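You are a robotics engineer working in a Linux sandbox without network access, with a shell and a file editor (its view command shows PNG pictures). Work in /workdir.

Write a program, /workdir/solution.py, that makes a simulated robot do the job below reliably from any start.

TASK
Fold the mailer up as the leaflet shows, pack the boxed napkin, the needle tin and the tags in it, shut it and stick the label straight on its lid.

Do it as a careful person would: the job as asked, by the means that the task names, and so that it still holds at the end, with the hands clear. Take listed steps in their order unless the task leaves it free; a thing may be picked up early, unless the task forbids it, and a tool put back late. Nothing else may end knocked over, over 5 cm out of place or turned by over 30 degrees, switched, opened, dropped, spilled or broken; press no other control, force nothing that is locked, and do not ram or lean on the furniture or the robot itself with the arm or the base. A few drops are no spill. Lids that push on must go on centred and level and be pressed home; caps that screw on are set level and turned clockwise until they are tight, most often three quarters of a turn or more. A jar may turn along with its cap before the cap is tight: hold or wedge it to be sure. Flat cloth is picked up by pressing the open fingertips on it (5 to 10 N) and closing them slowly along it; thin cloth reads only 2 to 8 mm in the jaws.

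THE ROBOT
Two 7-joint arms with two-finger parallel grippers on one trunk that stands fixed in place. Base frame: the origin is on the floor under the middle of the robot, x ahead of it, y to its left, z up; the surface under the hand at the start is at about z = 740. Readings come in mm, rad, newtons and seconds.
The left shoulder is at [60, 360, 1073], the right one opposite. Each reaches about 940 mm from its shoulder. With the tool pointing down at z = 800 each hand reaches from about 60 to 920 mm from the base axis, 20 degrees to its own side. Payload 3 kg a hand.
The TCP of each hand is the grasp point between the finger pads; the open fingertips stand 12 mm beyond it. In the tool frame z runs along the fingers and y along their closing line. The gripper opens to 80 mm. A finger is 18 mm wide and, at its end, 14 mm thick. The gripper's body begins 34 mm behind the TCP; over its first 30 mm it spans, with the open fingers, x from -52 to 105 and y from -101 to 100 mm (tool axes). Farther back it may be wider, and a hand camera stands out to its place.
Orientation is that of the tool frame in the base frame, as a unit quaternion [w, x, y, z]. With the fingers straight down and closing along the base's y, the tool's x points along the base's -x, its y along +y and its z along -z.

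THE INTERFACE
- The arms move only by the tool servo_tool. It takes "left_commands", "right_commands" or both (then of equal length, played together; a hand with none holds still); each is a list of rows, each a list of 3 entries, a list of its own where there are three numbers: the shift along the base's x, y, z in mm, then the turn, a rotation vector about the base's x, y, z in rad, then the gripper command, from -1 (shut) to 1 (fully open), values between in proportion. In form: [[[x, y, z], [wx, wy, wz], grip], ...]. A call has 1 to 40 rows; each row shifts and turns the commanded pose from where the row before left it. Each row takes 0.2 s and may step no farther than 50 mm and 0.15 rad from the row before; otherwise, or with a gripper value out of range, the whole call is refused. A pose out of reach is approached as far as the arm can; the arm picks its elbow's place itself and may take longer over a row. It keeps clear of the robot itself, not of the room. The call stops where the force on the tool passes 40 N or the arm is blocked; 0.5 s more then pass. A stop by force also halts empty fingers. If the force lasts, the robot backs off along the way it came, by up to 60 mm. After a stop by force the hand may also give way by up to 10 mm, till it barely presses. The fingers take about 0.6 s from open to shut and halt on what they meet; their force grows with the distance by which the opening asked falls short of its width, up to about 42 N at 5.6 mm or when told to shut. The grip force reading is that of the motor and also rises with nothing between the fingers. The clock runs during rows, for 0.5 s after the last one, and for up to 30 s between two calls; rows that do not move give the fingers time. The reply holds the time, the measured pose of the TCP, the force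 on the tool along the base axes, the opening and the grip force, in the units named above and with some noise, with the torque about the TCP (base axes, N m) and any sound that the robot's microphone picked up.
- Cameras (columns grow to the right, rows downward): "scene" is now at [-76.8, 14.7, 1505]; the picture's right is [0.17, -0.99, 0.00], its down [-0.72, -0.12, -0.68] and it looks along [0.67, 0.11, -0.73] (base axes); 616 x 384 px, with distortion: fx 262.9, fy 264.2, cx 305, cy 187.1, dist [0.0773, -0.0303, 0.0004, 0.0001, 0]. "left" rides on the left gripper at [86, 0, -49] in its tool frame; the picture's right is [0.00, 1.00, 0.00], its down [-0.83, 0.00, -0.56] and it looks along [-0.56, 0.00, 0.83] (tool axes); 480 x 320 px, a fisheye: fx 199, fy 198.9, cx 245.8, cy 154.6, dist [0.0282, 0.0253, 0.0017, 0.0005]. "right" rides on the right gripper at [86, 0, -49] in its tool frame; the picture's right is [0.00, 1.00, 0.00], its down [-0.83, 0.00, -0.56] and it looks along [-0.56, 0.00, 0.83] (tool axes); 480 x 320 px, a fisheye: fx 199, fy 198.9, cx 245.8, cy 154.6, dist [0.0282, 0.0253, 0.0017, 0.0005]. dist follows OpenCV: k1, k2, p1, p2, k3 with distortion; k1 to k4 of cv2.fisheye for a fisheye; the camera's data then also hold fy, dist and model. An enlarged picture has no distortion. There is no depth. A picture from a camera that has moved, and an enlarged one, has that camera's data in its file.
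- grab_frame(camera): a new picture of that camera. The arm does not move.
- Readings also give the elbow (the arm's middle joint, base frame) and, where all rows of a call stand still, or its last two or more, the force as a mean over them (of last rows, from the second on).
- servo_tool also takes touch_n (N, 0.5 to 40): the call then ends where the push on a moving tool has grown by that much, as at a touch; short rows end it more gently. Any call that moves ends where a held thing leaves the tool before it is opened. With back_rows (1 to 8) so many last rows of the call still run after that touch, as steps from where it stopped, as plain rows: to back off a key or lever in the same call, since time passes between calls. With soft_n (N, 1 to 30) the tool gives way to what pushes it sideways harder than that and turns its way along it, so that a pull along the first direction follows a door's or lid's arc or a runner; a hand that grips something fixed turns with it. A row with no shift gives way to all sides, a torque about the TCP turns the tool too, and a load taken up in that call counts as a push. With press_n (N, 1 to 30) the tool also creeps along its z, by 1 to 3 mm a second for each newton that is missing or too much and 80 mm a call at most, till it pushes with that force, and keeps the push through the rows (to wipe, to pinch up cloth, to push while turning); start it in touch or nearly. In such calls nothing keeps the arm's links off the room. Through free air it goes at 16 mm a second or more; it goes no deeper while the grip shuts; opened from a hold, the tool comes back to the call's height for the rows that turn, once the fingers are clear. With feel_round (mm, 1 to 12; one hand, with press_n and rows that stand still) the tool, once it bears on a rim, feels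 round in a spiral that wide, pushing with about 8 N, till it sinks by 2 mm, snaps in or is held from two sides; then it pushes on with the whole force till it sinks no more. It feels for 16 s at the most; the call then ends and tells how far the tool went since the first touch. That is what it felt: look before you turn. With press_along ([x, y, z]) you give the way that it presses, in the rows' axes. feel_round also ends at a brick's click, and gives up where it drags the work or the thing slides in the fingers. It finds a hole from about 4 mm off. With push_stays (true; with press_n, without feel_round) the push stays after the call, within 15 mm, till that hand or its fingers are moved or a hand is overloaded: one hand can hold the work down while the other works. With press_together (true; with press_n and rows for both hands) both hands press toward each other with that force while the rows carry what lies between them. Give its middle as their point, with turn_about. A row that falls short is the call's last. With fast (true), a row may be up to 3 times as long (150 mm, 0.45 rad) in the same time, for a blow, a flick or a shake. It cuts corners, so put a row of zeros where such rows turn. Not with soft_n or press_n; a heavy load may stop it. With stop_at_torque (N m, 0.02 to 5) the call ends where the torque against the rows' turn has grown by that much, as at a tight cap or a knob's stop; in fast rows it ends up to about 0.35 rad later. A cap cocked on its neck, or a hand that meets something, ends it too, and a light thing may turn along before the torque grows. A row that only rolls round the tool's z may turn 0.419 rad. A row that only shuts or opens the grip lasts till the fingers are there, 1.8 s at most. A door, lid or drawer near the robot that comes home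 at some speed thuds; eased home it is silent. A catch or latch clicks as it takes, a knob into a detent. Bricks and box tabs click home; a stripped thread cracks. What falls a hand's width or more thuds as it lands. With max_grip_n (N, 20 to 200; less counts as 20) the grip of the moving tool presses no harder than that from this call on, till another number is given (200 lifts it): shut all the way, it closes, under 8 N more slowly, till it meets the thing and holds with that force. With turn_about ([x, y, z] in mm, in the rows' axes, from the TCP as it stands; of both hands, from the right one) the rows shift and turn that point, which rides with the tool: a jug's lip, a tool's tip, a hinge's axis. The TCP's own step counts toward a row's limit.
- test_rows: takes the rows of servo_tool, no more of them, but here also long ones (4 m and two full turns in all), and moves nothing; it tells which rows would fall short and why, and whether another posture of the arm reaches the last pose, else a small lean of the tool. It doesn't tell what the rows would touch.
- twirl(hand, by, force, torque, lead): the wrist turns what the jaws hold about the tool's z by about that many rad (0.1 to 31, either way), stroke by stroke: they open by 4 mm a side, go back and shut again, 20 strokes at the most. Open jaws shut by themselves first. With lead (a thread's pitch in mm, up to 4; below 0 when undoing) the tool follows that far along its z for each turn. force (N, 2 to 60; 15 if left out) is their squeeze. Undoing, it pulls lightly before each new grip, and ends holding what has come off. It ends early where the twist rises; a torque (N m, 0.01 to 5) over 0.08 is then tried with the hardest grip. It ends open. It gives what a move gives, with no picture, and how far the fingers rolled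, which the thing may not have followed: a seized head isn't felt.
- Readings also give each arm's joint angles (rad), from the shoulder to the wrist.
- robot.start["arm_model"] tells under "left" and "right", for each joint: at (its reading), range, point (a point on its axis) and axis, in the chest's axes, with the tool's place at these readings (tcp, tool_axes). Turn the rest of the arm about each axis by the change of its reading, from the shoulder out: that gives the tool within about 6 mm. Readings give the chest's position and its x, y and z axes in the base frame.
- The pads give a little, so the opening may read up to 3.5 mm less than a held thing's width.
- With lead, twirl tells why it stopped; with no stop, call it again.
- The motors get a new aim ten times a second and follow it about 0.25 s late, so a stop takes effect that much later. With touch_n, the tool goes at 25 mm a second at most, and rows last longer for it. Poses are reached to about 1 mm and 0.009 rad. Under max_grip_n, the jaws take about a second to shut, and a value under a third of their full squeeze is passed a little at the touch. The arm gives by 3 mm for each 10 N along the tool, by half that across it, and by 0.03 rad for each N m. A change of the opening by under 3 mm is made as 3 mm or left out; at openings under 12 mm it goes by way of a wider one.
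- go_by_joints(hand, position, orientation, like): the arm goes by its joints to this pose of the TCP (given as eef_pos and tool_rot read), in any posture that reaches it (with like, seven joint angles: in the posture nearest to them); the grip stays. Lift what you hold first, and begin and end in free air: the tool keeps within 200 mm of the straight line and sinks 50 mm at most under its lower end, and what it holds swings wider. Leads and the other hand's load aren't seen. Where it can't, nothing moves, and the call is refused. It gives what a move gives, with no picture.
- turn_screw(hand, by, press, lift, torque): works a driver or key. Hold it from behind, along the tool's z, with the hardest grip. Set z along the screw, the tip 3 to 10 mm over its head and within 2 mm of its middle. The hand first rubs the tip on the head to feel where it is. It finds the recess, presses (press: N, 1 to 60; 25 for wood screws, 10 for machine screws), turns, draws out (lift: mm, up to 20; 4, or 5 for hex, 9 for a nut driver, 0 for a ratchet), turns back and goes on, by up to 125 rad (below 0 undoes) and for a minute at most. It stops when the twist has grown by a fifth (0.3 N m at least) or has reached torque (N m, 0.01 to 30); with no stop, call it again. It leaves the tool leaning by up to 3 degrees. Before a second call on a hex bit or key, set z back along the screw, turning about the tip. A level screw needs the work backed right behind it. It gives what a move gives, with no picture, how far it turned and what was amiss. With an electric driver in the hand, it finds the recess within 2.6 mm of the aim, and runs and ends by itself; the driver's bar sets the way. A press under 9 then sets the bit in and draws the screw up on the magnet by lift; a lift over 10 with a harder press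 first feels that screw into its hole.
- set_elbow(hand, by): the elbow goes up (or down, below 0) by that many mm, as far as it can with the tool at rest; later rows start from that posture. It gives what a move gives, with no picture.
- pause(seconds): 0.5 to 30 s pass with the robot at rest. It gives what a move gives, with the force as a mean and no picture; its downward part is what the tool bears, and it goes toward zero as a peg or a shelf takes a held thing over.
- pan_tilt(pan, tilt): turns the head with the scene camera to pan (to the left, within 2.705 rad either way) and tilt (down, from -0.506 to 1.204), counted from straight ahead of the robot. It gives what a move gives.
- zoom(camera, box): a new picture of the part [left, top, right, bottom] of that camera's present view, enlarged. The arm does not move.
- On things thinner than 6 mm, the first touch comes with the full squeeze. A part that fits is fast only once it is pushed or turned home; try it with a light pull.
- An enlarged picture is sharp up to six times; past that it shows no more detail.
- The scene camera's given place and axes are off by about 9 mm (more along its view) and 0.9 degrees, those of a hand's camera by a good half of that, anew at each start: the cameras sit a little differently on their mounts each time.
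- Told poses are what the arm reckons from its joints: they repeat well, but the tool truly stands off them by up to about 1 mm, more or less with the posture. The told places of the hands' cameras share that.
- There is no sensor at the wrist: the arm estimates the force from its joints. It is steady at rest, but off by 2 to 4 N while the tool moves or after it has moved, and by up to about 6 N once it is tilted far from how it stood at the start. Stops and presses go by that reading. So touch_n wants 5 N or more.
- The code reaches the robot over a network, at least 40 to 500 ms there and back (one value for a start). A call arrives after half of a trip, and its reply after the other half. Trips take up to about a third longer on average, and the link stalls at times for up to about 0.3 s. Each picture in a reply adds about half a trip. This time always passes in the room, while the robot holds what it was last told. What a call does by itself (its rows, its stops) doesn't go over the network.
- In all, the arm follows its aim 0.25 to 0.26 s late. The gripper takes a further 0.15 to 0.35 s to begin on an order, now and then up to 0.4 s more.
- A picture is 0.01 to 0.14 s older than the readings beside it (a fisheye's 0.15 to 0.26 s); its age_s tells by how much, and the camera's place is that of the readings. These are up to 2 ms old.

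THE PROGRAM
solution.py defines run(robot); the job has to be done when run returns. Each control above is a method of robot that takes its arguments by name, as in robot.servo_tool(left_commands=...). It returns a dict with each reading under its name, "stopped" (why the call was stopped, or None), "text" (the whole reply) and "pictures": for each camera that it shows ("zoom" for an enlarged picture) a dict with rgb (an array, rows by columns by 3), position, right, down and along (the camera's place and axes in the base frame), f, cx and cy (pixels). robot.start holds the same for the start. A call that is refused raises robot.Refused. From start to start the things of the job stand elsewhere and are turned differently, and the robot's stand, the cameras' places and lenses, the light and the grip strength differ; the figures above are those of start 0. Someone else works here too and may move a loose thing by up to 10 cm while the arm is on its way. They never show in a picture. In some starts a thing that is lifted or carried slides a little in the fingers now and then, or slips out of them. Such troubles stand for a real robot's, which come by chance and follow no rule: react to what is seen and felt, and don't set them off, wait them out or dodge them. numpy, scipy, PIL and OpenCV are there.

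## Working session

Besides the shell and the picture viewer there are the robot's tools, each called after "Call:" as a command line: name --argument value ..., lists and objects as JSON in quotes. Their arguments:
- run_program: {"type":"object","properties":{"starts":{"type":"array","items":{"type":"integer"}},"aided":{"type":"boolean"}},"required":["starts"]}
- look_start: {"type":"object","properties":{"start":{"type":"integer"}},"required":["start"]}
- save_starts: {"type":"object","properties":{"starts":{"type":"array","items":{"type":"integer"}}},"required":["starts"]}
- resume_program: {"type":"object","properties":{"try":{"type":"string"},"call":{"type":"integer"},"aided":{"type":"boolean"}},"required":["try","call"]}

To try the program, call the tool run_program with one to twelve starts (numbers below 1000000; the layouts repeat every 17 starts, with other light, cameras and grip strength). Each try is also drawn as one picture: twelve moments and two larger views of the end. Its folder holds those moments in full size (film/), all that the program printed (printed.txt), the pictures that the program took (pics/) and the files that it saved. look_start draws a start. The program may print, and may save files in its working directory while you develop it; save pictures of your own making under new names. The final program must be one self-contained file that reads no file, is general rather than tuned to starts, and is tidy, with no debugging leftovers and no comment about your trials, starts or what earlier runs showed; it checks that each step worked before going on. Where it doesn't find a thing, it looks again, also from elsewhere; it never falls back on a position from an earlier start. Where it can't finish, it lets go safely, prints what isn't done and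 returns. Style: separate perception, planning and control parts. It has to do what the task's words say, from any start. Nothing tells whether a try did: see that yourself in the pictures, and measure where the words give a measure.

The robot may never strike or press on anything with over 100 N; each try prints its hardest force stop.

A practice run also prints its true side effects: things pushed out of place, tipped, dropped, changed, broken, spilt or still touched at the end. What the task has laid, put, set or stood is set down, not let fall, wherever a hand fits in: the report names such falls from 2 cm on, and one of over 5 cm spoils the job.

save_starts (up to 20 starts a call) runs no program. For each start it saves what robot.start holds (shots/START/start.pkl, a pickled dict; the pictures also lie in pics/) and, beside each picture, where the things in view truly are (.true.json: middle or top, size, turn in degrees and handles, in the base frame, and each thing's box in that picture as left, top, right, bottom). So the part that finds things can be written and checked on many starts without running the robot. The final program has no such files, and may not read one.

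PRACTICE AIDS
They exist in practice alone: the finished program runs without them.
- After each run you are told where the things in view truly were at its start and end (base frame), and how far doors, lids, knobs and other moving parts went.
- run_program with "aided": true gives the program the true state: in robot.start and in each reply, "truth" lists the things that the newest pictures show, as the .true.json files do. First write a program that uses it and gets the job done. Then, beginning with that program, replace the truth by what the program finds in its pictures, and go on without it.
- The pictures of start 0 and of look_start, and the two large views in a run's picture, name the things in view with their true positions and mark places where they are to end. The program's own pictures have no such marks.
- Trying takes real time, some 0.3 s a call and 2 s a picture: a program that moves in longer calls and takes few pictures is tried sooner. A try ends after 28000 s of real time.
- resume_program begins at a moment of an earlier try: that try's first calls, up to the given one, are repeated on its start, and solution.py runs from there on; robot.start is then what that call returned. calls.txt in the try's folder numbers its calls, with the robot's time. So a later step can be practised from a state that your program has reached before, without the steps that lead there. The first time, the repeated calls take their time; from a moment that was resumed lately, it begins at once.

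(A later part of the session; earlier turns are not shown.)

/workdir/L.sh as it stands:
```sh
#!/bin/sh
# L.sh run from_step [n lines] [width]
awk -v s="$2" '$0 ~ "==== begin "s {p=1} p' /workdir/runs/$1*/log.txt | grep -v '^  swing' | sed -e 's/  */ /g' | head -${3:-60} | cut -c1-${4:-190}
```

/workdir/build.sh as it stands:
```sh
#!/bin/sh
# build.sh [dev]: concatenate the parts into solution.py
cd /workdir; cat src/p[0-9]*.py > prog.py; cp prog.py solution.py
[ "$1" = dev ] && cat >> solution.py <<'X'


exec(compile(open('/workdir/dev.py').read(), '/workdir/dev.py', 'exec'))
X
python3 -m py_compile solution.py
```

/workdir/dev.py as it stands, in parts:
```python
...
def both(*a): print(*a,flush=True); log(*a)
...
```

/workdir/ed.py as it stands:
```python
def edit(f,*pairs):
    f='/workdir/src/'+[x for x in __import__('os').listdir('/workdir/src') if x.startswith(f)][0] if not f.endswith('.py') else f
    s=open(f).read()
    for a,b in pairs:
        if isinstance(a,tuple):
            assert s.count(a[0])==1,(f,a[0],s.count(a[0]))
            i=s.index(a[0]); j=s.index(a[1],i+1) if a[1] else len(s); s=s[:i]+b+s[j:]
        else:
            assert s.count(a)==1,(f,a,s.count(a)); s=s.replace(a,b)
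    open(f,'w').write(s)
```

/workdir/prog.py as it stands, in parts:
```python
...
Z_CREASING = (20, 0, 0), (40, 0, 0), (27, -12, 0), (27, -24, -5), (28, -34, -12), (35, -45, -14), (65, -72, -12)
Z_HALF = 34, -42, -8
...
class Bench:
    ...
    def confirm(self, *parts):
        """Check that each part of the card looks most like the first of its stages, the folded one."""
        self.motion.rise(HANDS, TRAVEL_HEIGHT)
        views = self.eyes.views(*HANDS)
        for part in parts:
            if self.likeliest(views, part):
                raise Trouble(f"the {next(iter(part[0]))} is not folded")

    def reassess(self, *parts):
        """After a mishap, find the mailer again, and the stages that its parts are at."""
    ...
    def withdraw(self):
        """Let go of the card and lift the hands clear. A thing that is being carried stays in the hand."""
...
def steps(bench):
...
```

Call:
resume_program --try "099_start25" --call 256 --aided true

```text
start 25: the program ran to its end; ended at 605 s after 80 calls; force stops 1, the hardest at 40 N; side effects: none; picture: runs/103_start25/film.png
truly, at the start (base frame, mm): mailer middle [631.0, 234.0, 741.0], turned -37.0 degrees; boxed napkin middle [682.0, -138.0, 754.0], turned 99.0 degrees; mailer inside top [633.0, 238.0, 743.0], turned -37.0 degrees; needle tin middle [768.0, -176.0, 754.0], turned 92.0 degrees; tags middle [756.0, -81.0, 754.0], turned 101.0 degrees; label middle [588.0, -150.0, 821.0], turned 97.0 degrees; label feeder middle [543.0, -155.0, 783.0], turned 97.0 degrees; mailer left front ear middle [495.0, 234.0, 741.0], turned to -0.0 degrees (shut 90.0, open 0.0); mailer front wall middle [580.0, 168.0, 741.0], turned to 0.0 degrees (shut 90.0, open 0.0); mailer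 left outer wall middle [535.0, 308.0, 741.0], turned to -0.0 degrees (shut 90.0, open 0.0); mailer left wall top middle [506.0, 330.0, 741.0], turned to -0.0 degrees (shut 90.0, open 0.0); mailer left inner wall middle [479.0, 351.0, 741.0], turned to -0.0 degrees (shut 90.0, open 0.0); mailer right front ear middle [666.0, 104.0, 741.0], turned to -0.0 degrees (shut 90.0, open 0.0); order board middle [638.0, -143.0, 743.0], turned 97.0 degrees; mailer left back ear middle [596.0, 365.0, 741.0], turned to 0.0 degrees (shut 90.0, open 0.0); mailer back wall middle [682.0, 301.0, 741.0], turned to -0.0 degrees (shut 90.0, open 0.0)
truly, at the end (base frame, mm): mailer middle [567.0, 220.0, 741.0], turned -32.0 degrees; boxed napkin middle [682.0, -138.0, 754.0], turned 99.0 degrees; mailer inside top [569.0, 223.0, 743.0], turned -32.0 degrees; needle tin middle [768.0, -176.0, 754.0], turned 92.0 degrees; tags middle [756.0, -81.0, 754.0], turned 101.0 degrees; label middle [588.0, -150.0, 821.0], turned 97.0 degrees; mailer left lid wing middle [561.0, 357.0, 822.0], turned to 89.8 degrees (shut 90.0, open 0.0); mailer lid middle [625.0, 314.0, 799.0], turned to -89.9 degrees (shut 90.0, open 0.0); mailer left back ear middle [509.0, 329.0, 771.0], turned to -17.5 degrees (shut 90.0, open 0.0); mailer front wall middle [540.0, 177.0, 774.0], turned to 92.6 degrees (shut 90.0, open 0.0); mailer tuck flap middle [658.0, 368.0, 816.0], turned to 67.0 degrees (shut 90.0, open 0.0); mailer back wall middle [596.0, 267.0, 774.0], turned to 81.7 degrees (shut 90.0, open 0.0); mailer left front ear middle [445.0, 223.0, 773.0], turned to -27.7 degrees (shut 90.0, open 0.0); mailer right lid wing middle [687.0, 278.0, 822.0], turned to 102.4 degrees (shut 90.0, open 0.0);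 mailer left inner wall middle [431.0, 303.0, 774.0], turned to 86.1 degrees (shut 90.0, open 0.0); mailer right front ear middle [624.0, 113.0, 773.0], turned to -28.6 degrees (shut 90.0, open 0.0)
truly, parts that move: mailer left front ear turns from 90 (shut) to 0 (open) degrees: -0 at the start, -52.4 to -0 on the way, -27.7 at the end; mailer front wall turns from 90 (shut) to 0 (open) degrees: 0 at the start, -0.1 to 154.1 on the way, 92.6 at the end; mailer left outer wall turns from 90 (shut) to 0 (open) degrees: -0 at the start, -0.3 to 0.9 on the way, 0.3 at the end; mailer left wall top turns from 90 (shut) to 0 (open) degrees: -0 at the start, -1.4 to 17.3 on the way, 4.1 at the end; mailer left inner wall turns from 90 (shut) to 0 (open) degrees: -0 at the start, -0 to 154.5 on the way, 86.1 at the end; mailer right front ear turns from 90 (shut) to 0 (open) degrees: -0 at the start, -52.4 to 0.3 on the way, -28.6 at the end; mailer left back ear turns from 90 (shut) to 0 (open) degrees: 0 at the start, -34.7 to 0.3 on the way, -17.5 at the end; mailer back wall turns from 90 (shut) to 0 (open) degrees: -0 at the start, -0.2 to 149.8 on the way, 81.7 at the end
end r351 F92.6 B82 L-90 T67 lt4 li86 lfe-28 lbe-18 lw90 rt4 ri86 rfe-29 rw102
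```

```bash
cd /workdir && ./L.sh 103 front_and_back 90 170 | tail -24
```

```text
 _take_wing:1895 t523 l at(-3,27,124) lag(0,0,0) F(2,-4,1) w50 | F150 lt4 li86 lfe-32 rfe-32
 _take_wing:1897 t526 l at(-72,166,75) lag(0,0,0) F(0,-2,-1) w50 | F150 T67 lfe-33 lw102 rfe-33
 SEE see:1635 1 (568,222,-32) sup 139 mis 0.00 err[-0.5 0.6] yaw-0.4 lw96/102 T69/67 F154/150
 _take_wing:1900 t528 l at(-72,166,22) lag(0,0,0) F(1,-1,2) w50 | F150 T67 lfe-34 lw102 rfe-34
 _take_wing:1901 t531 l at(-75,166,12) lag(-1,0,0) F(1,-3,2) w50 | F150 T67 lfe-35 lw102 rfe-35
 pinch:1748 t534 l at(-75,166,11) lag(-1,0,0) F(-1,1,2) w3 | F150 T67 lfe-36 lw90 rfe-36
 front_and_back:1922 t551 l at(-77,153,41) lag(0,-2,0) F(1,-4,0) w3 | F154 B34 L-45 T67 lfe-52 lw90 rfe-52
 front_and_back:1923 t555 r at(1,-78,42) lag(1,0,-1) F(-3,0,-3) w44 | F92.5 B26 L-39 T67 lfe-29 lw89 rfe-29 rw103
 front_and_back:1924 t560 r at(-25,-64,6) lag(0,-2,0) F(-2,-2,-3) w44 | F92.5 B25 L-38 T67 lt4 lfe-29 lw89 rfe-29
 front_and_back:1925 t571 l at(-76,37,52) lag(1,2,7) F(-3,10,18) w3 | F121 B144 L-140 T67 lt4 li86 lfe-28 lbe-14 lw90
 front_and_back:1929 t572 l at(-76,33,52) lag(1,4,7) F(0,12,18) w3 | F129 B146 L-140 T67 lt4 li86 lfe-28 lbe-20 lw90
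 front_and_back:1929 t574 l at(-76,28,51) lag(1,4,6) F(-1,12,16) w3 | F135 B148 L-140 T67 lt4 li86 lfe-28 lbe-26 lw90
 front_and_back:1929 t575 l at(-76,24,51) lag(1,4,6) F(0,13,15) w3 | F140 B149 L-140 T67 lt4 li86 lfe-28 lbe-28 lw90
 front_and_back:1929 t576 l at(-77,22,51) lag(0,6,6) F(-1,18,14) w3 | F139 B149 L-140 T67 lt4 li86 lfe-28 lbe-30 lw90
 front_and_back:1931 t591 l at(-75,32,51) lag(2,-3,6) F(-2,-4,15) w3 | F122 B148 L-140 T67 lt4 li86 lfe-28 lbe-30 lw89
 front_and_back:1932 t595 l at(-77,87,82) lag(0,-1,-1) F(1,-1,-2) w3 | F95 B92.1 L-96 T67 li86 lfe-28 lbe-18 lw90 rfe-29
 let_go:1753 t597 l at(-77,87,82) lag(0,-1,-1) F(1,-2,-2) w40 | F93 B82 L-90 T67 li86 lfe-28 lbe-18 lw90 rfe-29
 let_go:1754 t599 l at(-77,81,127) lag(0,-1,0) F(0,-2,1) w40 | F92.6 B82 L-90 T67 lt4 lfe-28 lbe-18 lw90 rfe-29
 front_and_back:1934 t600 r at(-25,-81,8) lag(0,-1,1) F(-2,0,-2) w44 | F92.6 B82 L-90 T67 lt4 lfe-28 lbe-18 lw90 rfe-29
 confirm:1701 t602 l at(-78,81,176) lag(-1,-1,0) F(1,-1,0) w40 r at(-25,-80,180) lag(0,-1,0) F(-1,-2,-2) w44 | F92.6 B82 L-90 T67 li86 lfe-28 lbe-18 lw90 rfe-29 rw102
 LIKE confirm:1704 front [88] true 93 {'88': 0, '0': -11106}
 LIKE confirm:1704 back lid [85, -88] true 82 -90 {'85/-88': 0, '42/-46': -5777, '25/-28': -6656, '20/0': -7685, '12/22': -4733, '0/0': -8611}
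== front_and_back t605.1 r350 (567,222,-32) F92.6 B82 L-90 T67 li86 lfe-28 lbe-18 lw90 rfe-29 rw102 
end r351 F92.6 B82 L-90 T67 lt4 li86 lfe-28 lbe-18 lw90 rt4 ri86 rfe-29 rw102 
```

```bash
cd /workdir && cat > exp1.py <<'E'
S=steps(b); step=S[5]
try:
    b.confirm(*(part[:1]+part[2:] for part in step.parts))
except Trouble as e: both('confirm:',e)
b.withdraw(); b.reassess(*step.parts); both(b.folds)
step.action(); b.confirm(*(part[:1]+part[2:] for part in step.parts))
E
echo '{"exp":"exp1.py"}' > cfg.json
```

```text
(no output)
```

Call:
resume_program --try "099_start25" --call 335 --aided true

```text
start 25: the program crashed; ended at 642 s after 31 calls; force stops 0; side effects: mailer front is still touched; mailer left dust is still touched; picture: runs/104_start25/film.png
truly, at the start (base frame, mm): mailer middle [631.0, 234.0, 741.0], turned -37.0 degrees; boxed napkin middle [682.0, -138.0, 754.0], turned 99.0 degrees; mailer inside top [633.0, 238.0, 743.0], turned -37.0 degrees; needle tin middle [768.0, -176.0, 754.0], turned 92.0 degrees; tags middle [756.0, -81.0, 754.0], turned 101.0 degrees; label middle [588.0, -150.0, 821.0], turned 97.0 degrees; label feeder middle [543.0, -155.0, 783.0], turned 97.0 degrees; mailer left front ear middle [495.0, 234.0, 741.0], turned to -0.0 degrees (shut 90.0, open 0.0); mailer front wall middle [580.0, 168.0, 741.0], turned to 0.0 degrees (shut 90.0, open 0.0); mailer left outer wall middle [535.0, 308.0, 741.0], turned to -0.0 degrees (shut 90.0, open 0.0); mailer left wall top middle [506.0, 330.0, 741.0], turned to -0.0 degrees (shut 90.0, open 0.0); mailer left inner wall middle [479.0, 351.0, 741.0], turned to -0.0 degrees (shut 90.0, open 0.0); mailer right front ear middle [666.0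, 104.0, 741.0], turned to -0.0 degrees (shut 90.0, open 0.0); order board middle [638.0, -143.0, 743.0], turned 97.0 degrees; mailer left back ear middle [596.0, 365.0, 741.0], turned to 0.0 degrees (shut 90.0, open 0.0); mailer back wall middle [682.0, 301.0, 741.0], turned to -0.0 degrees (shut 90.0, open 0.0)
truly, at the end (base frame, mm): mailer middle [565.0, 209.0, 741.0], turned -30.0 degrees; boxed napkin middle [682.0, -138.0, 754.0], turned 99.0 degrees; mailer inside top [567.0, 212.0, 743.0], turned -30.0 degrees; needle tin middle [768.0, -176.0, 754.0], turned 92.0 degrees; tags middle [756.0, -81.0, 754.0], turned 101.0 degrees; label middle [588.0, -150.0, 821.0], turned 97.0 degrees; mailer left lid wing middle [570.0, 370.0, 803.0], turned to 89.5 degrees (shut 90.0, open 0.0); mailer front wall middle [553.0, 188.0, 759.0], turned to 148.1 degrees (shut 90.0, open 0.0); mailer lid middle [644.0, 343.0, 784.0], turned to 23.6 degrees (shut 90.0, open 0.0); mailer left back ear middle [513.0, 333.0, 748.0], turned to 0.3 degrees (shut 90.0, open 0.0); mailer tuck flap middle [660.0, 372.0, 841.0], turned to 67.6 degrees (shut 90.0, open 0.0); mailer left front ear middle [459.0, 235.0, 767.0], turned to -27.7 degrees (shut 90.0, open 0.0); mailer back wall middle [607.0, 281.0, 748.0], turned to 12.0 degrees (shut 90.0, open 0.0); mailer right front ear middle [641.0, 129.0, 767.0], turned to -27.7 degrees (shut 90.0, open 0.0); mailer left outer wall middle [461.0, 269.0, 742.0], turned to 0.5 degrees (shut 90.0, open 0.0); mailer right outer wall middle [670.0, 148.0, 742.0], turned to 0.0 degrees (shut 90.0, open 0.0)
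truly, parts that move: mailer left front ear turns from 90 (shut) to 0 (open) degrees: -0 at the start, -37.8 to -0 on the way, -27.7 at the end; mailer front wall turns from 90 (shut) to 0 (open) degrees: 0 at the start, 0 to 151.2 on the way, 148.1 at the end; mailer left outer wall turns from 90 (shut) to 0 (open) degrees: -0 at the start, -0 to 0.9 on the way, 0.5 at the end; mailer left wall top turns from 90 (shut) to 0 (open) degrees: -0 at the start, -0 to 4.9 on the way, 4.9 at the end; mailer left inner wall turns from 90 (shut) to 0 (open) degrees: -0 at the start, -0 to 85.1 on the way, 85.1 at the end; mailer right front ear turns from 90 (shut) to 0 (open) degrees: -0 at the start, -37.8 to -0 on the way, -27.7 at the end; mailer left back ear turns from 90 (shut) to 0 (open) degrees: 0 at the start, 0 to 0.3 on the way, 0.3 at the end; mailer back wall turns from 90 (shut) to 0 (open) degrees: -0 at the start, -0 to 32.1 on the way, 12 at the end
confirm: the back is not folded
{'left inner': 90, 'right inner': 90, 'right wing': 95, 'left wing': 90, 'tuck': 67, 'front': 88, 'back': 12, 'lid': 22, 'left front ear': -20, 'left back ear': -20, 'right front ear': -20, 'right back ear': -20}
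Traceback (most recent call last):
  File "/workdir/dev.py", line 89, in run
    try: exec(open('/workdir/'+CFG['exp']).read(),{**globals(),'b':b,'motion':b.motion,'bench':b})
         ~~~~^^^^^^^^^^^^^^^^^^^^^^^^^^^^^^^^^^^^^^^^^^^^^^^^^^^^^^^^^^^^^^^^^^^^^^^^^^^^^^^^^^^^^
  File "<string>", line 6, in <module>
  File "solution.py", line 1922, in front_and_back
    motion.go({"left": wing_path(start, *Z_CREASING[start[0] > 20:], Z_HALF)}, step=4, turn_step=0.05)
                                         ~~~~~~~~~~^^^^^^^^^^^^^^^^
TypeError: slice indices must be integers or None or have an __index__ method
```

```bash
cd /workdir && grep -v "^  swing" runs/104*/log.txt | sed -e 's/  */ /g' | cut -c1-170 | head -60
```

```text
state /workdir/state/n_595.9_601_531.pkl 0.2999999999999545
 LIKE confirm:1704 front [88] true 90 {'88': 0, '0': -10545}
 LIKE confirm:1704 back lid [12, 22] true 12 23 {'85/-88': -4883, '42/-46': -6982, '25/-28': -6785, '20/0': -3717, '12/22': 0, '0/0': -8204}
 TROUBLE ('the back is not folded',) ['confirm:1705'] F90.0 B12 L23 T68 lt5 li85 lfe-18 lw88 rt4 ri86 rfe-18 rw103
confirm: the back is not folded
 withdraw:1759 t599 l at(-77,100,176) lag(0,0,0) F(0,-2,-1) w40 r at(-28,-61,178) lag(0,0,0) F(-2,-2,-2) w44 | F90.0 B12 L23 T68 li85 lfe-18 lw88 rfe-18 rw103
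 hover:1563 t600 l at(-119,169,176) lag(0,0,0) F(0,0,2) w40 r at(14,-130,178) lag(0,0,0) F(-2,-1,-1) w44 | F90.0 B12 L23 T68 li85 lfe-18 lw88 rfe-18 rw103
 hover:1570 t609 l at(-90,30,260) lag(0,0,0) F(0,-1,2) w40 | F90.0 B12 L23 T68 lt5 li85 lfe-18 lw88
 SEE reassess:1715 2 (558,207,-31) sup 170 mis 0.57 err[1.6 1.3] yaw-0.2 
 LIKE reassess:1717 front [88] true 90 {'88': 0, '40': -4978, '0': -7747}
 LIKE reassess:1717 back lid [12, 22] true 12 23 {'85/-88': -5131, '62/-66': -2182, '42/-46': -1647, '25/-28': -1425, '20/0': -1260, '12/22': 0, '0/0': -3731}
 SEE reassess:1715 2 (558,206,-31) sup 269 mis 0.18 err[1.4 1.5] yaw-0.2 
 LIKE reassess:1717 front [88] true 90 {'88': 0, '40': -4974, '0': -7761}
 LIKE reassess:1717 back lid [12, 22] true 12 23 {'85/-88': -5178, '62/-66': -2195, '42/-46': -1621, '25/-28': -1380, '20/0': -1224, '12/22': 0, '0/0': -3723}
{'left inner': 90, 'right inner': 90, 'right wing': 95, 'left wing': 90, 'tuck': 67, 'front': 88, 'back': 12, 'lid': 22, 'left front ear': -20, 'left back ear': -20, 'rig
 hover:1570 t618 r at(0,-87,178) lag(0,0,0) F(-1,-3,-1) w44 | F90.0 B12 lt5 li85 lfe-18 rt4 ri86 rfe-18
 SEE see:1635 1 (558,206,-31) sup 240 mis 0.00 err[1.1 1.3] yaw-0.2 li93/85 ri92/86 F77/90 B12/12 lfe-14/-18 rfe-14/-18
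 approach:1578 t621 r at(0,-87,60) lag(0,0,0) F(-3,-1,-1) w44 | F90.0 B12 lt5 li85 lfe-18 rt4 ri86 rfe-18
 SEE see:1635 1 (558,205,-31) sup 89 mis 0.02 err[0.9 2.3] yaw-0.0 li100/85 ri95/86 F83/90 B12/12 lfe-14/-18 rfe-13/-18
 approach:1580 t624 r at(1,-87,35) lag(1,0,0) F(-3,0,0) w44 | F90.0 B12 lt5 li85 lfe-18 rt4 ri86 rfe-18
 _take_wing:1897 t629 l at(-73,115,103) lag(-1,0,0) F(-1,-1,1) w50 | F90.0 B12 L23 T68 lfe-18 lw88 rfe-18 rw103
 SEE see:1635 1 (558,208,-31) sup 77 mis 0.15 err[1.6 0.3] yaw0.1 li90/85 rw106/103 lw90/88 T72/68 F88/90 B14/12 L19/23 lfe-20/-18 lbe-2/0 rfe-20/-18
 _take_wing:1900 t632 l at(-72,145,62) lag(0,0,0) F(-2,0,3) w50 | F90.0 B12 L23 T68 lfe-18 lw88 rfe-18 rw103
 _take_wing:1901 t635 l at(-74,150,53) lag(0,0,0) F(-2,1,0) w50 | F90.0 B12 L23 T68 lfe-18 lw88 rfe-18 rw103
 pinch:1748 t637 l at(-74,150,53) lag(0,0,0) F(-2,0,0) w3 | F89.9 B12 L23 T68 lfe-18 lw90 rfe-18 rw103
 front_and_back:1920 t641 r at(1,-14,28) lag(1,-1,2) F(-2,-7,2) w44 | F145 B12 L23 T68 lfe-20 lw90 rfe-20
 _pin_front:1906 t642 r at(1,-12,26) lag(1,2,8) F(-2,-1,11) w44 | F148 B12 L24 T68 lfe-27 lw90 rfe-27
```

```bash
cd /workdir && python3 - <<'E'
from ed import edit
edit('p4',('Z_CREASING = (20, 0, 0), (40','Z_CREASING = (40'))
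edit('p7',('*Z_CREASING[start[0] > 20:], Z_HALF','*Z_CREASING, Z_HALF'))
E
./build.sh dev
```

```text
(no output)
```

Call:
resume_program --try "099_start25" --call 335 --aided true

```text
start 25: the program ran to its end; ended at 714 s after 55 calls; force stops 1, the hardest at 40 N; side effects: none; picture: runs/105_start25/film.png
truly, at the start (base frame, mm): mailer middle [631.0, 234.0, 741.0], turned -37.0 degrees; boxed napkin middle [682.0, -138.0, 754.0], turned 99.0 degrees; mailer inside top [633.0, 238.0, 743.0], turned -37.0 degrees; needle tin middle [768.0, -176.0, 754.0], turned 92.0 degrees; tags middle [756.0, -81.0, 754.0], turned 101.0 degrees; label middle [588.0, -150.0, 821.0], turned 97.0 degrees; label feeder middle [543.0, -155.0, 783.0], turned 97.0 degrees; mailer left front ear middle [495.0, 234.0, 741.0], turned to -0.0 degrees (shut 90.0, open 0.0); mailer front wall middle [580.0, 168.0, 741.0], turned to 0.0 degrees (shut 90.0, open 0.0); mailer left outer wall middle [535.0, 308.0, 741.0], turned to -0.0 degrees (shut 90.0, open 0.0); mailer left wall top middle [506.0, 330.0, 741.0], turned to -0.0 degrees (shut 90.0, open 0.0); mailer left inner wall middle [479.0, 351.0, 741.0], turned to -0.0 degrees (shut 90.0, open 0.0); mailer right front ear middle [666.0, 104.0, 741.0], turned to -0.0 degrees (shut 90.0, open 0.0); order board middle [638.0, -143.0, 743.0], turned 97.0 degrees; mailer left back ear middle [596.0, 365.0, 741.0], turned to 0.0 degrees (shut 90.0, open 0.0); mailer back wall middle [682.0, 301.0, 741.0], turned to -0.0 degrees (shut 90.0, open 0.0)
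truly, at the end (base frame, mm): mailer middle [555.0, 196.0, 741.0], turned -30.0 degrees; boxed napkin middle [682.0, -138.0, 754.0], turned 99.0 degrees; mailer inside top [557.0, 199.0, 743.0], turned -30.0 degrees; needle tin middle [768.0, -176.0, 754.0], turned 92.0 degrees; tags middle [756.0, -81.0, 754.0], turned 101.0 degrees; label middle [588.0, -150.0, 821.0], turned 97.0 degrees; mailer left lid wing middle [547.0, 336.0, 819.0], turned to 89.9 degrees (shut 90.0, open 0.0); mailer lid middle [611.0, 294.0, 795.0], turned to -89.9 degrees (shut 90.0, open 0.0); mailer front wall middle [529.0, 152.0, 774.0], turned to 90.8 degrees (shut 90.0, open 0.0); mailer left back ear middle [495.0, 305.0, 771.0], turned to -18.2 degrees (shut 90.0, open 0.0); mailer tuck flap middle [644.0, 351.0, 809.0], turned to 66.7 degrees (shut 90.0, open 0.0); mailer left front ear middle [433.0, 197.0, 773.0], turned to -21.6 degrees (shut 90.0, open 0.0); mailer back wall middle [584.0, 246.0, 774.0], turned to 78.6 degrees (shut 90.0, open 0.0); mailer right lid wing middle [676.0, 262.0, 818.0], turned to 102.0 degrees (shut 90.0, open 0.0); mailer left inner wall middle [416.0, 276.0, 774.0], turned to 85.1 degrees (shut 90.0, open 0.0); mailer right front ear middle [617.0, 92.0, 773.0], turned to -21.6 degrees (shut 90.0, open 0.0)
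truly, parts that move: mailer left front ear turns from 90 (shut) to 0 (open) degrees: -0 at the start, -42.2 to -0 on the way, -21.6 at the end; mailer front wall turns from 90 (shut) to 0 (open) degrees: 0 at the start, 0 to 152 on the way, 90.8 at the end; mailer left outer wall turns from 90 (shut) to 0 (open) degrees: -0 at the start, -0 to 0.9 on the way, 0.6 at the end; mailer left wall top turns from 90 (shut) to 0 (open) degrees: -0 at the start, -0 to 4.9 on the way, 4.9 at the end; mailer left inner wall turns from 90 (shut) to 0 (open) degrees: -0 at the start, -0 to 85.1 on the way, 85.1 at the end; mailer right front ear turns from 90 (shut) to 0 (open) degrees: -0 at the start, -42.2 to -0 on the way, -21.6 at the end; mailer left back ear turns from 90 (shut) to 0 (open) degrees: 0 at the start, -35.8 to 0.3 on the way, -18.2 at the end; mailer back wall turns from 90 (shut) to 0 (open) degrees: -0 at the start, -0 to 150.1 on the way, 78.6 at the end
confirm: the back is not folded
{'left inner': 90, 'right inner': 90, 'right wing': 95, 'left wing': 90, 'tuck': 67, 'front': 88, 'back': 12, 'lid': 22, 'left front ear': -20, 'left back ear': -20, 'right front ear': -20, 'right back ear': -20}
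end F90.8 B79 L-90 T67 lt5 li85 lfe-22 lbe-18 lw90 rt4 ri86 rfe-22 rw102
```

```bash
cd /workdir && grep -v "^  swing" runs/105*/log.txt | sed -e 's/  */ /g' | cut -c1-170 | tail -18
```

```text
 front_and_back:1923 t661 r at(0,-77,43) lag(0,0,0) F(-2,-1,-1) w44 | F90.7 B27 L-31 T67 lfe-22 lw90 rfe-22 rw103
 front_and_back:1924 t666 r at(-25,-62,7) lag(0,-1,0) F(0,-6,0) w44 | F92.5 B28 L-32 T67 lt5 lfe-22 lw90 rfe-22
 front_and_back:1925 t676 l at(-75,37,52) lag(2,2,7) F(-3,10,20) w3 | F127 B144 L-140 T67 lt5 li85 lfe-22 lbe-15 lw90
 front_and_back:1929 t678 l at(-75,32,51) lag(2,3,6) F(-1,11,18) w3 | F132 B146 L-140 T67 lt5 li85 lfe-22 lbe-22 lw90
 front_and_back:1929 t680 l at(-74,27,51) lag(3,3,6) F(0,12,17) w3 | F139 B148 L-140 T67 lt5 li85 lfe-22 lbe-26 lw90
 front_and_back:1929 t681 l at(-75,24,50) lag(2,4,5) F(-1,17,16) w3 | F140 B149 L-140 T67 lt5 li85 lfe-22 lbe-28 lw90
 front_and_back:1929 t682 l at(-75,22,50) lag(2,6,5) F(1,19,16) w3 | F139 B149 L-140 T67 lt5 li85 lfe-22 lbe-30 lw90
 ! front_and_back:1931 ['stopped in row 4 (right hand): the force on the tool passed its limit at 40 N (the readings are from after the stop); the commanded pose is now t
 STOP front_and_back:1931 stopped in row 4 (right hand): the force on the tool passed its limit 
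 front_and_back:1931 t701 l at(-75,31,51) lag(2,-4,6) F(0,-7,19) w3 | F141 B144 L-140 T67 lt5 li85 lfe-22 lbe-25 lw90
 front_and_back:1932 t705 l at(-77,87,81) lag(0,-1,-2) F(4,0,-2) w3 | F143 B82 L-94 T67 lt5 lfe-22 lbe-18 lw90 rfe-22
 let_go:1753 t707 l at(-77,87,81) lag(0,-1,-2) F(0,-1,1) w40 | F138 B79 L-90 T67 lt5 lfe-22 lbe-18 lw90 rfe-22
 let_go:1754 t708 l at(-78,81,125) lag(-1,-1,-2) F(0,0,1) w40 | F138 B79 L-90 T67 lt5 lfe-22 lbe-18 lw90 rfe-22
 front_and_back:1934 t709 r at(-25,-79,6) lag(0,0,-2) F(-1,-1,0) w44 | F91.9 B79 L-90 T67 lt5 lfe-22 lbe-18 lw90 rfe-22
 confirm:1701 t712 l at(-78,81,174) lag(-1,-1,-2) F(0,0,0) w40 r at(-25,-79,177) lag(0,0,-2) F(-1,-1,-2) w44 | F90.8 B79 L-90 T67 li85 lfe-22 lbe-18 lw90 rfe-22 rw102
 LIKE confirm:1704 front [88] true 91 {'88': 0, '0': -8871}
 LIKE confirm:1704 back lid [85, -88] true 79 -90 {'85/-88': 0, '42/-46': -5550, '25/-28': -6035, '20/0': -7619, '12/22': -4731, '0/0': -7637}
end F90.8 B79 L-90 T67 lt5 li85 lfe-22 lbe-18 lw90 rt4 ri86 rfe-22 rw102 
```

```bash
cd /workdir && echo '{}' > cfg.json && ./build.sh dev
```

```text
(no output)
```

Call:
run_program --starts '[26,18,25,20,31,21]' --aided true

```text
start 26: the program ran to its end; ended at 1668 s after 864 calls; force stops 4, the hardest at 45 N; side effects: none; picture: runs/106_start26/film.png
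truly, at the start (base frame, mm): mailer middle [663.0, 215.0, 741.0], turned -65.0 degrees; boxed napkin middle [817.0, -197.0, 754.0], turned 78.0 degrees; mailer inside top [667.0, 217.0, 743.0], turned -65.0 degrees; needle tin middle [884.0, -262.0, 754.0], turned 71.0 degrees; tags middle [906.0, -169.0, 754.0], turned 80.0 degrees; label middle [724.0, -174.0, 821.0], turned 76.0 degrees; label feeder middle [680.0, -164.0, 783.0], turned 76.0 degrees; mailer left front ear middle [543.0, 277.0, 741.0], turned to -0.0 degrees (shut 90.0, open 0.0); mailer front wall middle [588.0, 180.0, 741.0], turned to 0.0 degrees (shut 90.0, open 0.0); mailer left outer wall middle [612.0, 325.0, 741.0], turned to -0.0 degrees (shut 90.0, open 0.0); mailer left wall top middle [596.0, 357.0, 741.0], turned to -0.0 degrees (shut 90.0, open 0.0); mailer right front ear middle [635.0, 83.0, 741.0], turned to -0.0 degrees (shut 90.0, open 0.0); mailer left inner wall middle [581.0, 389.0, 741.0], turned to -0.0 degrees (shut 90.0, open 0.0); order board middle [774.0, -186.0, 743.0], turned 76.0 degrees; mailer left back ear middle [692.0, 348.0, 741.0], turned to 0.0 degrees (shut 90.0, open 0.0); mailer right outer wall middle [715.0, 106.0, 741.0], turned to -0.0 degrees (shut 90.0, open 0.0)
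truly, at the end (base frame, mm): mailer middle [682.0, 241.0, 741.0], turned -71.0 degrees; boxed napkin middle [683.0, 239.0, 751.0], turned 108.0 degrees; mailer inside top [686.0, 243.0, 743.0], turned -71.0 degrees; needle tin middle [712.0, 252.0, 765.0], turned 109.0 degrees; tags middle [709.0, 253.0, 783.0], turned 109.0 degrees; label middle [724.0, -173.0, 821.0], turned 77.0 degrees; label feeder middle [680.0, -163.0, 783.0], turned 77.0 degrees; mailer left lid wing middle [662.0, 316.0, 838.0], turned to 90.4 degrees (shut 90.0, open 0.0); mailer left wall top middle [654.0, 322.0, 807.0], turned to 78.3 degrees (shut 90.0, open 0.0); mailer left outer wall middle [653.0, 325.0, 774.0], turned to 89.7 degrees (shut 90.0, open 0.0); mailer left inner wall middle [655.0, 318.0, 776.0], turned to 100.9 degrees (shut 90.0, open 0.0); mailer tuck flap middle [657.0, 233.0, 885.0], turned to 75.3 degrees (shut 90.0, open 0.0)
truly, parts that move: mailer left front ear turns from 90 (shut) to 0 (open) degrees: -0 at the start, -45.3 to 159.5 on the way, 89.5 at the end; mailer front wall turns from 90 (shut) to 0 (open) degrees: 0 at the start, -0.1 to 152.4 on the way, 90.7 at the end; mailer left outer wall turns from 90 (shut) to 0 (open) degrees: -0 at the start, -3 to 90.5 on the way, 89.7 at the end; mailer left wall top turns from 90 (shut) to 0 (open) degrees: -0 at the start, -0.4 to 82.7 on the way, 78.3 at the end; mailer right front ear turns from 90 (shut) to 0 (open) degrees: -0 at the start, -45.3 to 151.8 on the way, 89.5 at the end; mailer left inner wall turns from 90 (shut) to 0 (open) degrees: -0 at the start, -27.6 to 154.4 on the way, 100.9 at the end; mailer left back ear turns from 90 (shut) to 0 (open) degrees: 0 at the start, -41.5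 to 153.7 on the way, 89.5 at the end; mailer right outer wall turns from 90 (shut) to 0 (open) degrees: -0 at the start, -0.9 to 90.5 on the way, 89.6 at the end
Trying to shut the lid: the lid has not stayed shut.
Trying to shut the lid: the lid has not stayed shut.
Trying to shut the lid: a move was stopped: stopped in row 2 (left hand): the force on the tool passed its limit at 43 N (the readings are from after the stop); the commanded pose is now the measured one.
Trying to shut the lid: the fingers missed the card.
FAILED lid
end r3363 F90.7 B89.2 L30 T75 lo90 lt78 li101 lfe90 lbe90 lw90 ro90 rt87 ri92 rfe90 rbe89 rw89  napkin(4,58,11)y-1.0 le tin(2,90,25)y0.0t17 tags(0,88,43)y0.0t17

start 18: the program ran to its end; ended at 1455 s after 790 calls; force stops 2, the hardest at 40 N; side effects: none; picture: runs/106_start18/film.png
truly, at the start (base frame, mm): mailer middle [528.0, 368.0, 741.0], turned -149.0 degrees; boxed napkin middle [515.0, -180.0, 754.0], turned -52.0 degrees; mailer inside top [530.0, 364.0, 743.0], turned -149.0 degrees; needle tin middle [422.0, -188.0, 754.0], turned -59.0 degrees; tags middle [478.0, -266.0, 754.0], turned -50.0 degrees; label middle [592.0, -124.0, 821.0], turned -54.0 degrees; label feeder middle [629.0, -98.0, 783.0], turned -54.0 degrees; order board middle [551.0, -154.0, 743.0], turned -54.0 degrees; mailer back wall middle [571.0, 295.0, 741.0], turned to -0.0 degrees (shut 90.0, open 0.0); mailer lid middle [614.0, 225.0, 741.0], turned to -0.0 degrees (shut 90.0, open 0.0); mailer right back ear middle [479.0, 241.0, 741.0], turned to 0.0 degrees (shut 90.0, open 0.0); mailer right lid wing middle [528.0, 173.0, 741.0], turned to 0.0 degrees (shut 90.0, open 0.0); mailer left back ear middle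 [663.0, 353.0, 741.0], turned to 0.0 degrees (shut 90.0, open 0.0); mailer right outer wall middle [424.0, 305.0, 741.0], turned to -0.0 degrees (shut 90.0, open 0.0); mailer left lid wing middle [700.0, 278.0, 741.0], turned to 0.0 degrees (shut 90.0, open 0.0); mailer tuck flap middle [655.0, 158.0, 741.0], turned to -0.0 degrees (shut 90.0, open 0.0)
truly, at the end (base frame, mm): mailer middle [488.0, 199.0, 741.0], turned -84.0 degrees; label middle [492.0, 179.0, 806.0], turned -84.0 degrees; order board middle [551.0, -154.0, 743.0], turned -54.0 degrees; mailer left wall top middle [479.0, 284.0, 807.0], turned to 81.8 degrees (shut 90.0, open 0.0); mailer left outer wall middle [479.0, 287.0, 774.0], turned to 89.6 degrees (shut 90.0, open 0.0); mailer left inner wall middle [480.0, 280.0, 776.0], turned to 97.5 degrees (shut 90.0, open 0.0); mailer left lid wing middle [482.0, 276.0, 780.0], turned to 90.2 degrees (shut 90.0, open 0.0); label feeder middle [629.0, -98.0, 783.0], turned -54.0 degrees; mailer lid middle [488.0, 199.0, 804.0], turned to 91.5 degrees (shut 90.0, open 0.0); mailer front wall middle [436.0, 194.0, 774.0], turned to 89.2 degrees (shut 90.0, open 0.0); mailer tuck flap middle [439.0, 194.0, 773.0], turned to 88.1 degrees (shut 90.0, open 0.0)
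truly, parts that move: mailer back wall turns from 90 (shut) to 0 (open) degrees: -0 at the start, -0.2 to 149 on the way, 91.2 at the end; mailer lid turns from 90 (shut) to 0 (open) degrees: -0 at the start, -140 to 91.5 on the way, 91.5 at the end; mailer right back ear turns from 90 (shut) to 0 (open) degrees: 0 at the start, -15.3 to 151.1 on the way, 89.5 at the end; mailer right lid wing turns from 90 (shut) to 0 (open) degrees: 0 at the start, 0 to 172 on the way, 93.2 at the end; mailer left back ear turns from 90 (shut) to 0 (open) degrees: 0 at the start, -31.2 to 150.3 on the way, 89.5 at the end; mailer right outer wall turns from 90 (shut) to 0 (open) degrees: -0 at the start, -0.5 to 90.6 on the way, 89.6 at the end; mailer left lid wing turns from 90 (shut) to 0 (open) degrees: 0 at the start, 0 to 169.7 on the way, 90.2 at the end; mailer tuck flap turns from 90 (shut) to 0 (open) degrees: -0 at the start, -0 to 115 on the way, 88.1 at the end
end r3056 F89.2 B91.2 L92 T88 lo90 lt82 li98 lfe90 lbe90 lw90 ro90 rt88 ri91 rfe90 rbe90 rw93  napkin(5,5,11)y0.0 le tin(1,5,27)y0.0 tags(1,3,43)y0.0 label(22,7,66)y0.0t3

start 25: the program ran to its end; ended at 1408 s after 782 calls; force stops 2, the hardest at 40 N; side effects: om label is still touched; picture: runs/106_start25/film.png
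truly, at the start (base frame, mm): mailer middle [631.0, 234.0, 741.0], turned -37.0 degrees; boxed napkin middle [682.0, -138.0, 754.0], turned 99.0 degrees; mailer inside top [633.0, 238.0, 743.0], turned -37.0 degrees; needle tin middle [768.0, -176.0, 754.0], turned 92.0 degrees; tags middle [756.0, -81.0, 754.0], turned 101.0 degrees; label middle [588.0, -150.0, 821.0], turned 97.0 degrees; label feeder middle [543.0, -155.0, 783.0], turned 97.0 degrees; mailer left front ear middle [495.0, 234.0, 741.0], turned to -0.0 degrees (shut 90.0, open 0.0); mailer front wall middle [580.0, 168.0, 741.0], turned to 0.0 degrees (shut 90.0, open 0.0); mailer left outer wall middle [535.0, 308.0, 741.0], turned to -0.0 degrees (shut 90.0, open 0.0); mailer left wall top middle [506.0, 330.0, 741.0], turned to -0.0 degrees (shut 90.0, open 0.0); mailer left inner wall middle [479.0, 351.0, 741.0], turned to -0.0 degrees (shut 90.0, open 0.0); mailer right front ear middle [666.0, 104.0, 741.0], turned to -0.0 degrees (shut 90.0, open 0.0); order board middle [638.0, -143.0, 743.0], turned 97.0 degrees; mailer left back ear middle [596.0, 365.0, 741.0], turned to 0.0 degrees (shut 90.0, open 0.0); mailer back wall middle [682.0, 301.0, 741.0], turned to -0.0 degrees (shut 90.0, open 0.0)
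truly, at the end (base frame, mm): mailer middle [544.0, 202.0, 741.0], turned -73.0 degrees; label middle [436.0, -288.0, 988.0], turned -180.0 degrees; label feeder middle [542.0, -155.0, 783.0], turned 97.0 degrees; mailer left wall top middle [519.0, 283.0, 807.0], turned to 86.3 degrees (shut 90.0, open 0.0); mailer left outer wall middle [518.0, 286.0, 774.0], turned to 89.6 degrees (shut 90.0, open 0.0); mailer left lid wing middle [523.0, 276.0, 782.0], turned to 89.1 degrees (shut 90.0, open 0.0); mailer left inner wall middle [520.0, 279.0, 775.0], turned to 93.1 degrees (shut 90.0, open 0.0); order board middle [638.0, -144.0, 743.0], turned 97.0 degrees; mailer lid middle [545.0, 202.0, 806.0], turned to 90.8 degrees (shut 90.0, open 0.0)
truly, parts that move: mailer left front ear turns from 90 (shut) to 0 (open) degrees: -0 at the start, -53.4 to 161 on the way, 89.5 at the end; mailer front wall turns from 90 (shut) to 0 (open) degrees: 0 at the start, 0 to 154.3 on the way, 90 at the end; mailer left outer wall turns from 90 (shut) to 0 (open) degrees: -0 at the start, -1.4 to 90.5 on the way, 89.6 at the end; mailer left wall top turns from 90 (shut) to 0 (open) degrees: -0 at the start, -0.5 to 88.7 on the way, 86.3 at the end; mailer left inner wall turns from 90 (shut) to 0 (open) degrees: -0 at the start, -26.6 to 154.5 on the way, 93.1 at the end; mailer right front ear turns from 90 (shut) to 0 (open) degrees: -0 at the start, -53.4 to 155.5 on the way, 89.4 at the end; mailer left back ear turns from 90 (shut) to 0 (open) degrees: 0 at the start, -31 to 149.7 on the way, 89.4 at the end; mailer back wall turns from 90 (shut) to 0 (open) degrees: -0 at the start, -0.1 to 149 on the way, 90 at the end
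Trying to lay the label on the lid: the fingers lost their hold.
Trying to lay the label on the lid: the label cannot be found.
Trying to lay the label on the lid: the label cannot be found.
Trying to lay the label on the lid: the label cannot be found.
FAILED lay_label
end r2825 F90.0 B90.0 L91 T89 lo90 lt86 li93 lfe90 lbe89 lw89 ro90 rt91 ri89 rfe89 rbe89 rw92  napkin(1,0,11)y-1.0 le tin(0,-2,27)y1.0 tags(2,-3,43)y0.0

start 20: the program ran to its end; ended at 1522 s after 797 calls; force stops 1, the hardest at 40 N; side effects: none; picture: runs/106_start20/film.png
truly, at the start (base frame, mm): mailer middle [654.0, 202.0, 741.0], turned -67.0 degrees; boxed napkin middle [703.0, -327.0, 754.0], turned 69.0 degrees; mailer inside top [658.0, 203.0, 743.0], turned -67.0 degrees; needle tin middle [758.0, -403.0, 754.0], turned 62.0 degrees; tags middle [796.0, -314.0, 754.0], turned 71.0 degrees; label middle [616.0, -290.0, 821.0], turned 67.0 degrees; mailer right outer wall middle [702.0, 91.0, 741.0], turned to -0.0 degrees (shut 90.0, open 0.0); mailer right wall top middle [716.0, 58.0, 741.0], turned to -0.0 degrees (shut 90.0, open 0.0); mailer right front ear middle [621.0, 71.0, 741.0], turned to -0.0 degrees (shut 90.0, open 0.0); mailer right back ear middle [773.0, 135.0, 741.0], turned to 0.0 degrees (shut 90.0, open 0.0); mailer front wall middle [577.0, 169.0, 741.0], turned to 0.0 degrees (shut 90.0, open 0.0); mailer back wall middle [732.0, 235.0, 741.0], turned to -0.0 degrees (shut 90.0, open 0.0); mailer right inner wall middle [730.0, 25.0, 741.0], turned to -0.0 degrees (shut 90.0, open 0.0); mailer right lid wing middle [847.0, 174.0, 741.0], turned to 0.0 degrees (shut 90.0, open 0.0); mailer lid middle [808.0, 267.0, 741.0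], turned to -0.0 degrees (shut 90.0, open 0.0); mailer left outer wall middle [607.0, 313.0, 741.0], turned to -0.0 degrees (shut 90.0, open 0.0)
truly, at the end (base frame, mm): mailer middle [542.0, 202.0, 741.0], turned -76.0 degrees; label middle [550.0, 184.0, 806.0], turned -75.0 degrees; label feeder middle [574.0, -272.0, 783.0], turned 67.0 degrees; order board middle [662.0, -310.0, 743.0], turned 67.0 degrees; mailer left wall top middle [521.0, 284.0, 806.0], turned to 91.2 degrees (shut 90.0, open 0.0); mailer left outer wall middle [521.0, 288.0, 774.0], turned to 89.6 degrees (shut 90.0, open 0.0); mailer left lid wing middle [525.0, 277.0, 780.0], turned to 90.0 degrees (shut 90.0, open 0.0); mailer left inner wall middle [522.0, 281.0, 775.0], turned to 88.1 degrees (shut 90.0, open 0.0); mailer lid middle [543.0, 202.0, 804.0], turned to 91.5 degrees (shut 90.0, open 0.0)
truly, parts that move: mailer right outer wall turns from 90 (shut) to 0 (open) degrees: -0 at the start, -0.7 to 90.5 on the way, 89.6 at the end; mailer right wall top turns from 90 (shut) to 0 (open) degrees: -0 at the start, -0.3 to 91.6 on the way, 89.2 at the end; mailer right front ear turns from 90 (shut) to 0 (open) degrees: -0 at the start, -52.5 to 155.8 on the way, 89.4 at the end; mailer right back ear turns from 90 (shut) to 0 (open) degrees: 0 at the start, -25.9 to 154.3 on the way, 89.5 at the end; mailer front wall turns from 90 (shut) to 0 (open) degrees: 0 at the start, -0.3 to 154 on the way, 89.2 at the end; mailer back wall turns from 90 (shut) to 0 (open) degrees: -0 at the start, -0.1 to 153.3 on the way, 91.1 at the end; mailer right inner wall turns from 90 (shut) to 0 (open) degrees: -0 at the start, -26.7 to 154.6 on the way, 90.1 at the end; mailer right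 lid wing turns from 90 (shut) to 0 (open) degrees: 0 at the start, 0 to 172 on the way, 89.2 at the end
end r3080 F89.2 B91.1 L92 T88 lo90 lt91 li88 lfe90 lbe90 lw90 ro90 rt89 ri90 rfe89 rbe90 rw89  napkin(4,3,11)y1.0 le tin(1,5,27)y1.0 tags(2,2,43)y0.0 label(21,5,66)y1.0t3

start 31: the program ran to its end; ended at 1385 s after 850 calls; force stops 0; side effects: om label is still touched; picture: runs/106_start31/film.png
truly, at the start (base frame, mm): mailer middle [555.0, 323.0, 741.0], turned -88.0 degrees; boxed napkin middle [770.0, -152.0, 754.0], turned 21.0 degrees; mailer inside top [559.0, 323.0, 743.0], turned -88.0 degrees; needle tin middle [750.0, -243.0, 754.0], turned 14.0 degrees; tags middle [841.0, -212.0, 754.0], turned 23.0 degrees; label middle [739.0, -62.0, 821.0], turned 19.0 degrees; mailer back wall middle [639.0, 326.0, 741.0], turned to -0.0 degrees (shut 90.0, open 0.0); mailer right back ear middle [642.0, 219.0, 741.0], turned to 0.0 degrees (shut 90.0, open 0.0); mailer lid middle [721.0, 330.0, 741.0], turned to 0.0 degrees (shut 90.0, open 0.0); mailer right outer wall middle [560.0, 202.0, 741.0], turned to -0.0 degrees (shut 90.0, open 0.0); mailer left back ear middle [633.0, 434.0, 741.0], turned to 0.0 degrees (shut 90.0, open 0.0); mailer right lid wing middle [725.0, 229.0, 741.0], turned to 0.0 degrees (shut 90.0, open 0.0); mailer front wall middle [471.0, 320.0, 741.0], turned to -0.0 degrees (shut 90.0, open 0.0); mailer right wall top middle [561.0, 166.0, 741.0], turned to -0.0 degrees (shut 90.0, open 0.0); mailer left outer wall middle [550.0, 444.0, 741.0], turned to -0.0 degrees (shut 90.0, open 0.0); mailer left lid wing middle [717.0, 430.0, 741.0], turned to 0.0 degrees (shut 90.0, open 0.0)
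truly, at the end (base frame, mm): mailer middle [548.0, 192.0, 741.0], turned -71.0 degrees; label middle [439.0, -325.0, 1010.0], turned 180.0 degrees; mailer left wall top middle [520.0, 273.0, 806.0], turned to 90.6 degrees (shut 90.0, open 0.0); mailer left outer wall middle [519.0, 276.0, 774.0], turned to 89.6 degrees (shut 90.0, open 0.0); mailer left lid wing middle [524.0, 265.0, 782.0], turned to 90.8 degrees (shut 90.0, open 0.0); mailer left inner wall middle [521.0, 269.0, 775.0], turned to 88.8 degrees (shut 90.0, open 0.0)
truly, parts that move: mailer back wall turns from 90 (shut) to 0 (open) degrees: -0 at the start, -0.1 to 147.7 on the way, 90.5 at the end; mailer right back ear turns from 90 (shut) to 0 (open) degrees: 0 at the start, -13.2 to 149.9 on the way, 89.5 at the end; mailer lid turns from 90 (shut) to 0 (open) degrees: 0 at the start, -140 to 90.4 on the way, 90.4 at the end; mailer right outer wall turns from 90 (shut) to 0 (open) degrees: -0 at the start, -0.5 to 90.5 on the way, 89.6 at the end; mailer left back ear turns from 90 (shut) to 0 (open) degrees: 0 at the start, -27.6 to 151.9 on the way, 89.5 at the end; mailer right lid wing turns from 90 (shut) to 0 (open) degrees: 0 at the start, 0 to 172 on the way, 89.6 at the end; mailer front wall turns from 90 (shut) to 0 (open) degrees: -0 at the start, -0.1 to 152.9 on the way, 89.9 at the end; mailer right wall top turns from 90 (shut) to 0 (open) degrees: -0 at the start, -0.2 to 93.2 on the way, 90.5 at the end
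Trying to lay the label on the lid: the fingers lost their hold.
Trying to lay the label on the lid: go_by_joints was refused: it found no way there; nothing moved.
Trying to lay the label on the lid: go_by_joints was refused: it found no way there; nothing moved.
Trying to lay the label on the lid: go_by_joints was refused: it found no way there; nothing moved.
FAILED lay_label
end r2978 F89.9 B90.5 L90 T89 lo90 lt91 li89 lfe89 lbe90 lw91 ro90 rt90 ri89 rfe89 rbe90 rw90  napkin(-1,1,11)y0.0 le tin(1,2,27)y0.0 tags(1,2,43)y1.0

start 21: the program ran to its end; ended at 1539 s after 793 calls; force stops 0; side effects: none; picture: runs/106_start21/film.png
truly, at the start (base frame, mm): mailer middle [470.0, 223.0, 741.0], turned -41.0 degrees; boxed napkin middle [598.0, -157.0, 754.0], turned 114.0 degrees; mailer inside top [473.0, 226.0, 743.0], turned -41.0 degrees; needle tin middle [690.0, -171.0, 754.0], turned 107.0 degrees; tags middle [654.0, -82.0, 754.0], turned 116.0 degrees; label middle [509.0, -193.0, 821.0], turned 112.0 degrees; label feeder middle [467.0, -210.0, 783.0], turned 112.0 degrees; mailer right lid wing middle [655.0, 284.0, 741.0], turned to 0.0 degrees (shut 90.0, open 0.0); mailer right back ear middle [606.0, 216.0, 741.0], turned to 0.0 degrees (shut 90.0, open 0.0); mailer lid middle [578.0, 349.0, 741.0], turned to -0.0 degrees (shut 90.0, open 0.0); mailer back wall middle [525.0, 287.0, 741.0], turned to -0.0 degrees (shut 90.0, open 0.0); order board middle [556.0, -174.0, 743.0], turned 112.0 degrees; mailer right outer wall middle [562.0, 144.0, 741.0], turned to -0.0 degrees (shut 90.0, open 0.0); mailer leaflet middle [882.0, 195.0, 873.0], turned -85.0 degrees; mailer tuck flap middle [629.0, 409.0, 741.0], turned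 to -0.0 degrees (shut 90.0, open 0.0); mailer right wall top middle [589.0, 121.0, 741.0], turned to -0.0 degrees (shut 90.0, open 0.0)
truly, at the end (base frame, mm): mailer middle [480.0, 187.0, 741.0], turned -95.0 degrees; label middle [477.0, 166.0, 806.0], turned -96.0 degrees; label feeder middle [467.0, -210.0, 783.0], turned 112.0 degrees; order board middle [556.0, -174.0, 743.0], turned 112.0 degrees; mailer left wall top middle [488.0, 272.0, 807.0], turned to 81.7 degrees (shut 90.0, open 0.0); mailer left outer wall middle [488.0, 275.0, 774.0], turned to 89.6 degrees (shut 90.0, open 0.0); mailer left inner wall middle [488.0, 268.0, 776.0], turned to 97.6 degrees (shut 90.0, open 0.0); mailer left lid wing middle [489.0, 264.0, 780.0], turned to 89.1 degrees (shut 90.0, open 0.0); teal stitched napkin middle [686.0, 752.0, 741.0], its own corners [[818.0, 631.0, 741.0], [809.0, 875.0, 742.0], [562.0, 868.0, 741.0], [571.0, 625.0, 743.0]], 100% lying open; mailer lid middle [480.0, 187.0, 804.0], turned to 91.5 degrees (shut 90.0, open 0.0); mailer front wall middle [428.0, 192.0, 774.0], turned to 89.2 degrees (shut 90.0, open 0.0)
truly, parts that move: mailer right lid wing turns from 90 (shut) to 0 (open) degrees: 0 at the start, 0 to 172 on the way, 91.2 at the end; mailer right back ear turns from 90 (shut) to 0 (open) degrees: 0 at the start, -15 to 151 on the way, 89.5 at the end; mailer lid turns from 90 (shut) to 0 (open) degrees: -0 at the start, -140 to 91.5 on the way, 91.5 at the end; mailer back wall turns from 90 (shut) to 0 (open) degrees: -0 at the start, -0.1 to 148.9 on the way, 91.2 at the end; mailer right outer wall turns from 90 (shut) to 0 (open) degrees: -0 at the start, -0.6 to 90.5 on the way, 89.6 at the end; mailer tuck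 flap turns from 90 (shut) to 0 (open) degrees: -0 at the start, -0 to 116.3 on the way, 88.1 at the end; mailer right wall top turns from 90 (shut) to 0 (open) degrees: -0 at the start, -0.5 to 92.5 on the way, 89.5 at the end; mailer left lid wing turns from 90 (shut) to 0 (open) degrees: 0 at the start, 0 to 169.9 on the way, 89.1 at the end
Trying to pack the tags: the tags is not in the fingers.
end r2978 F89.2 B91.2 L92 T88 lo90 lt82 li98 lfe90 lbe90 lw89 ro90 rt90 ri90 rfe90 rbe90 rw91  napkin(3,2,11)y-2.0 le tin(0,1,27)y1.0 tags(2,-1,43)y0.0 label(21,-2,66)y-1.0t3
```

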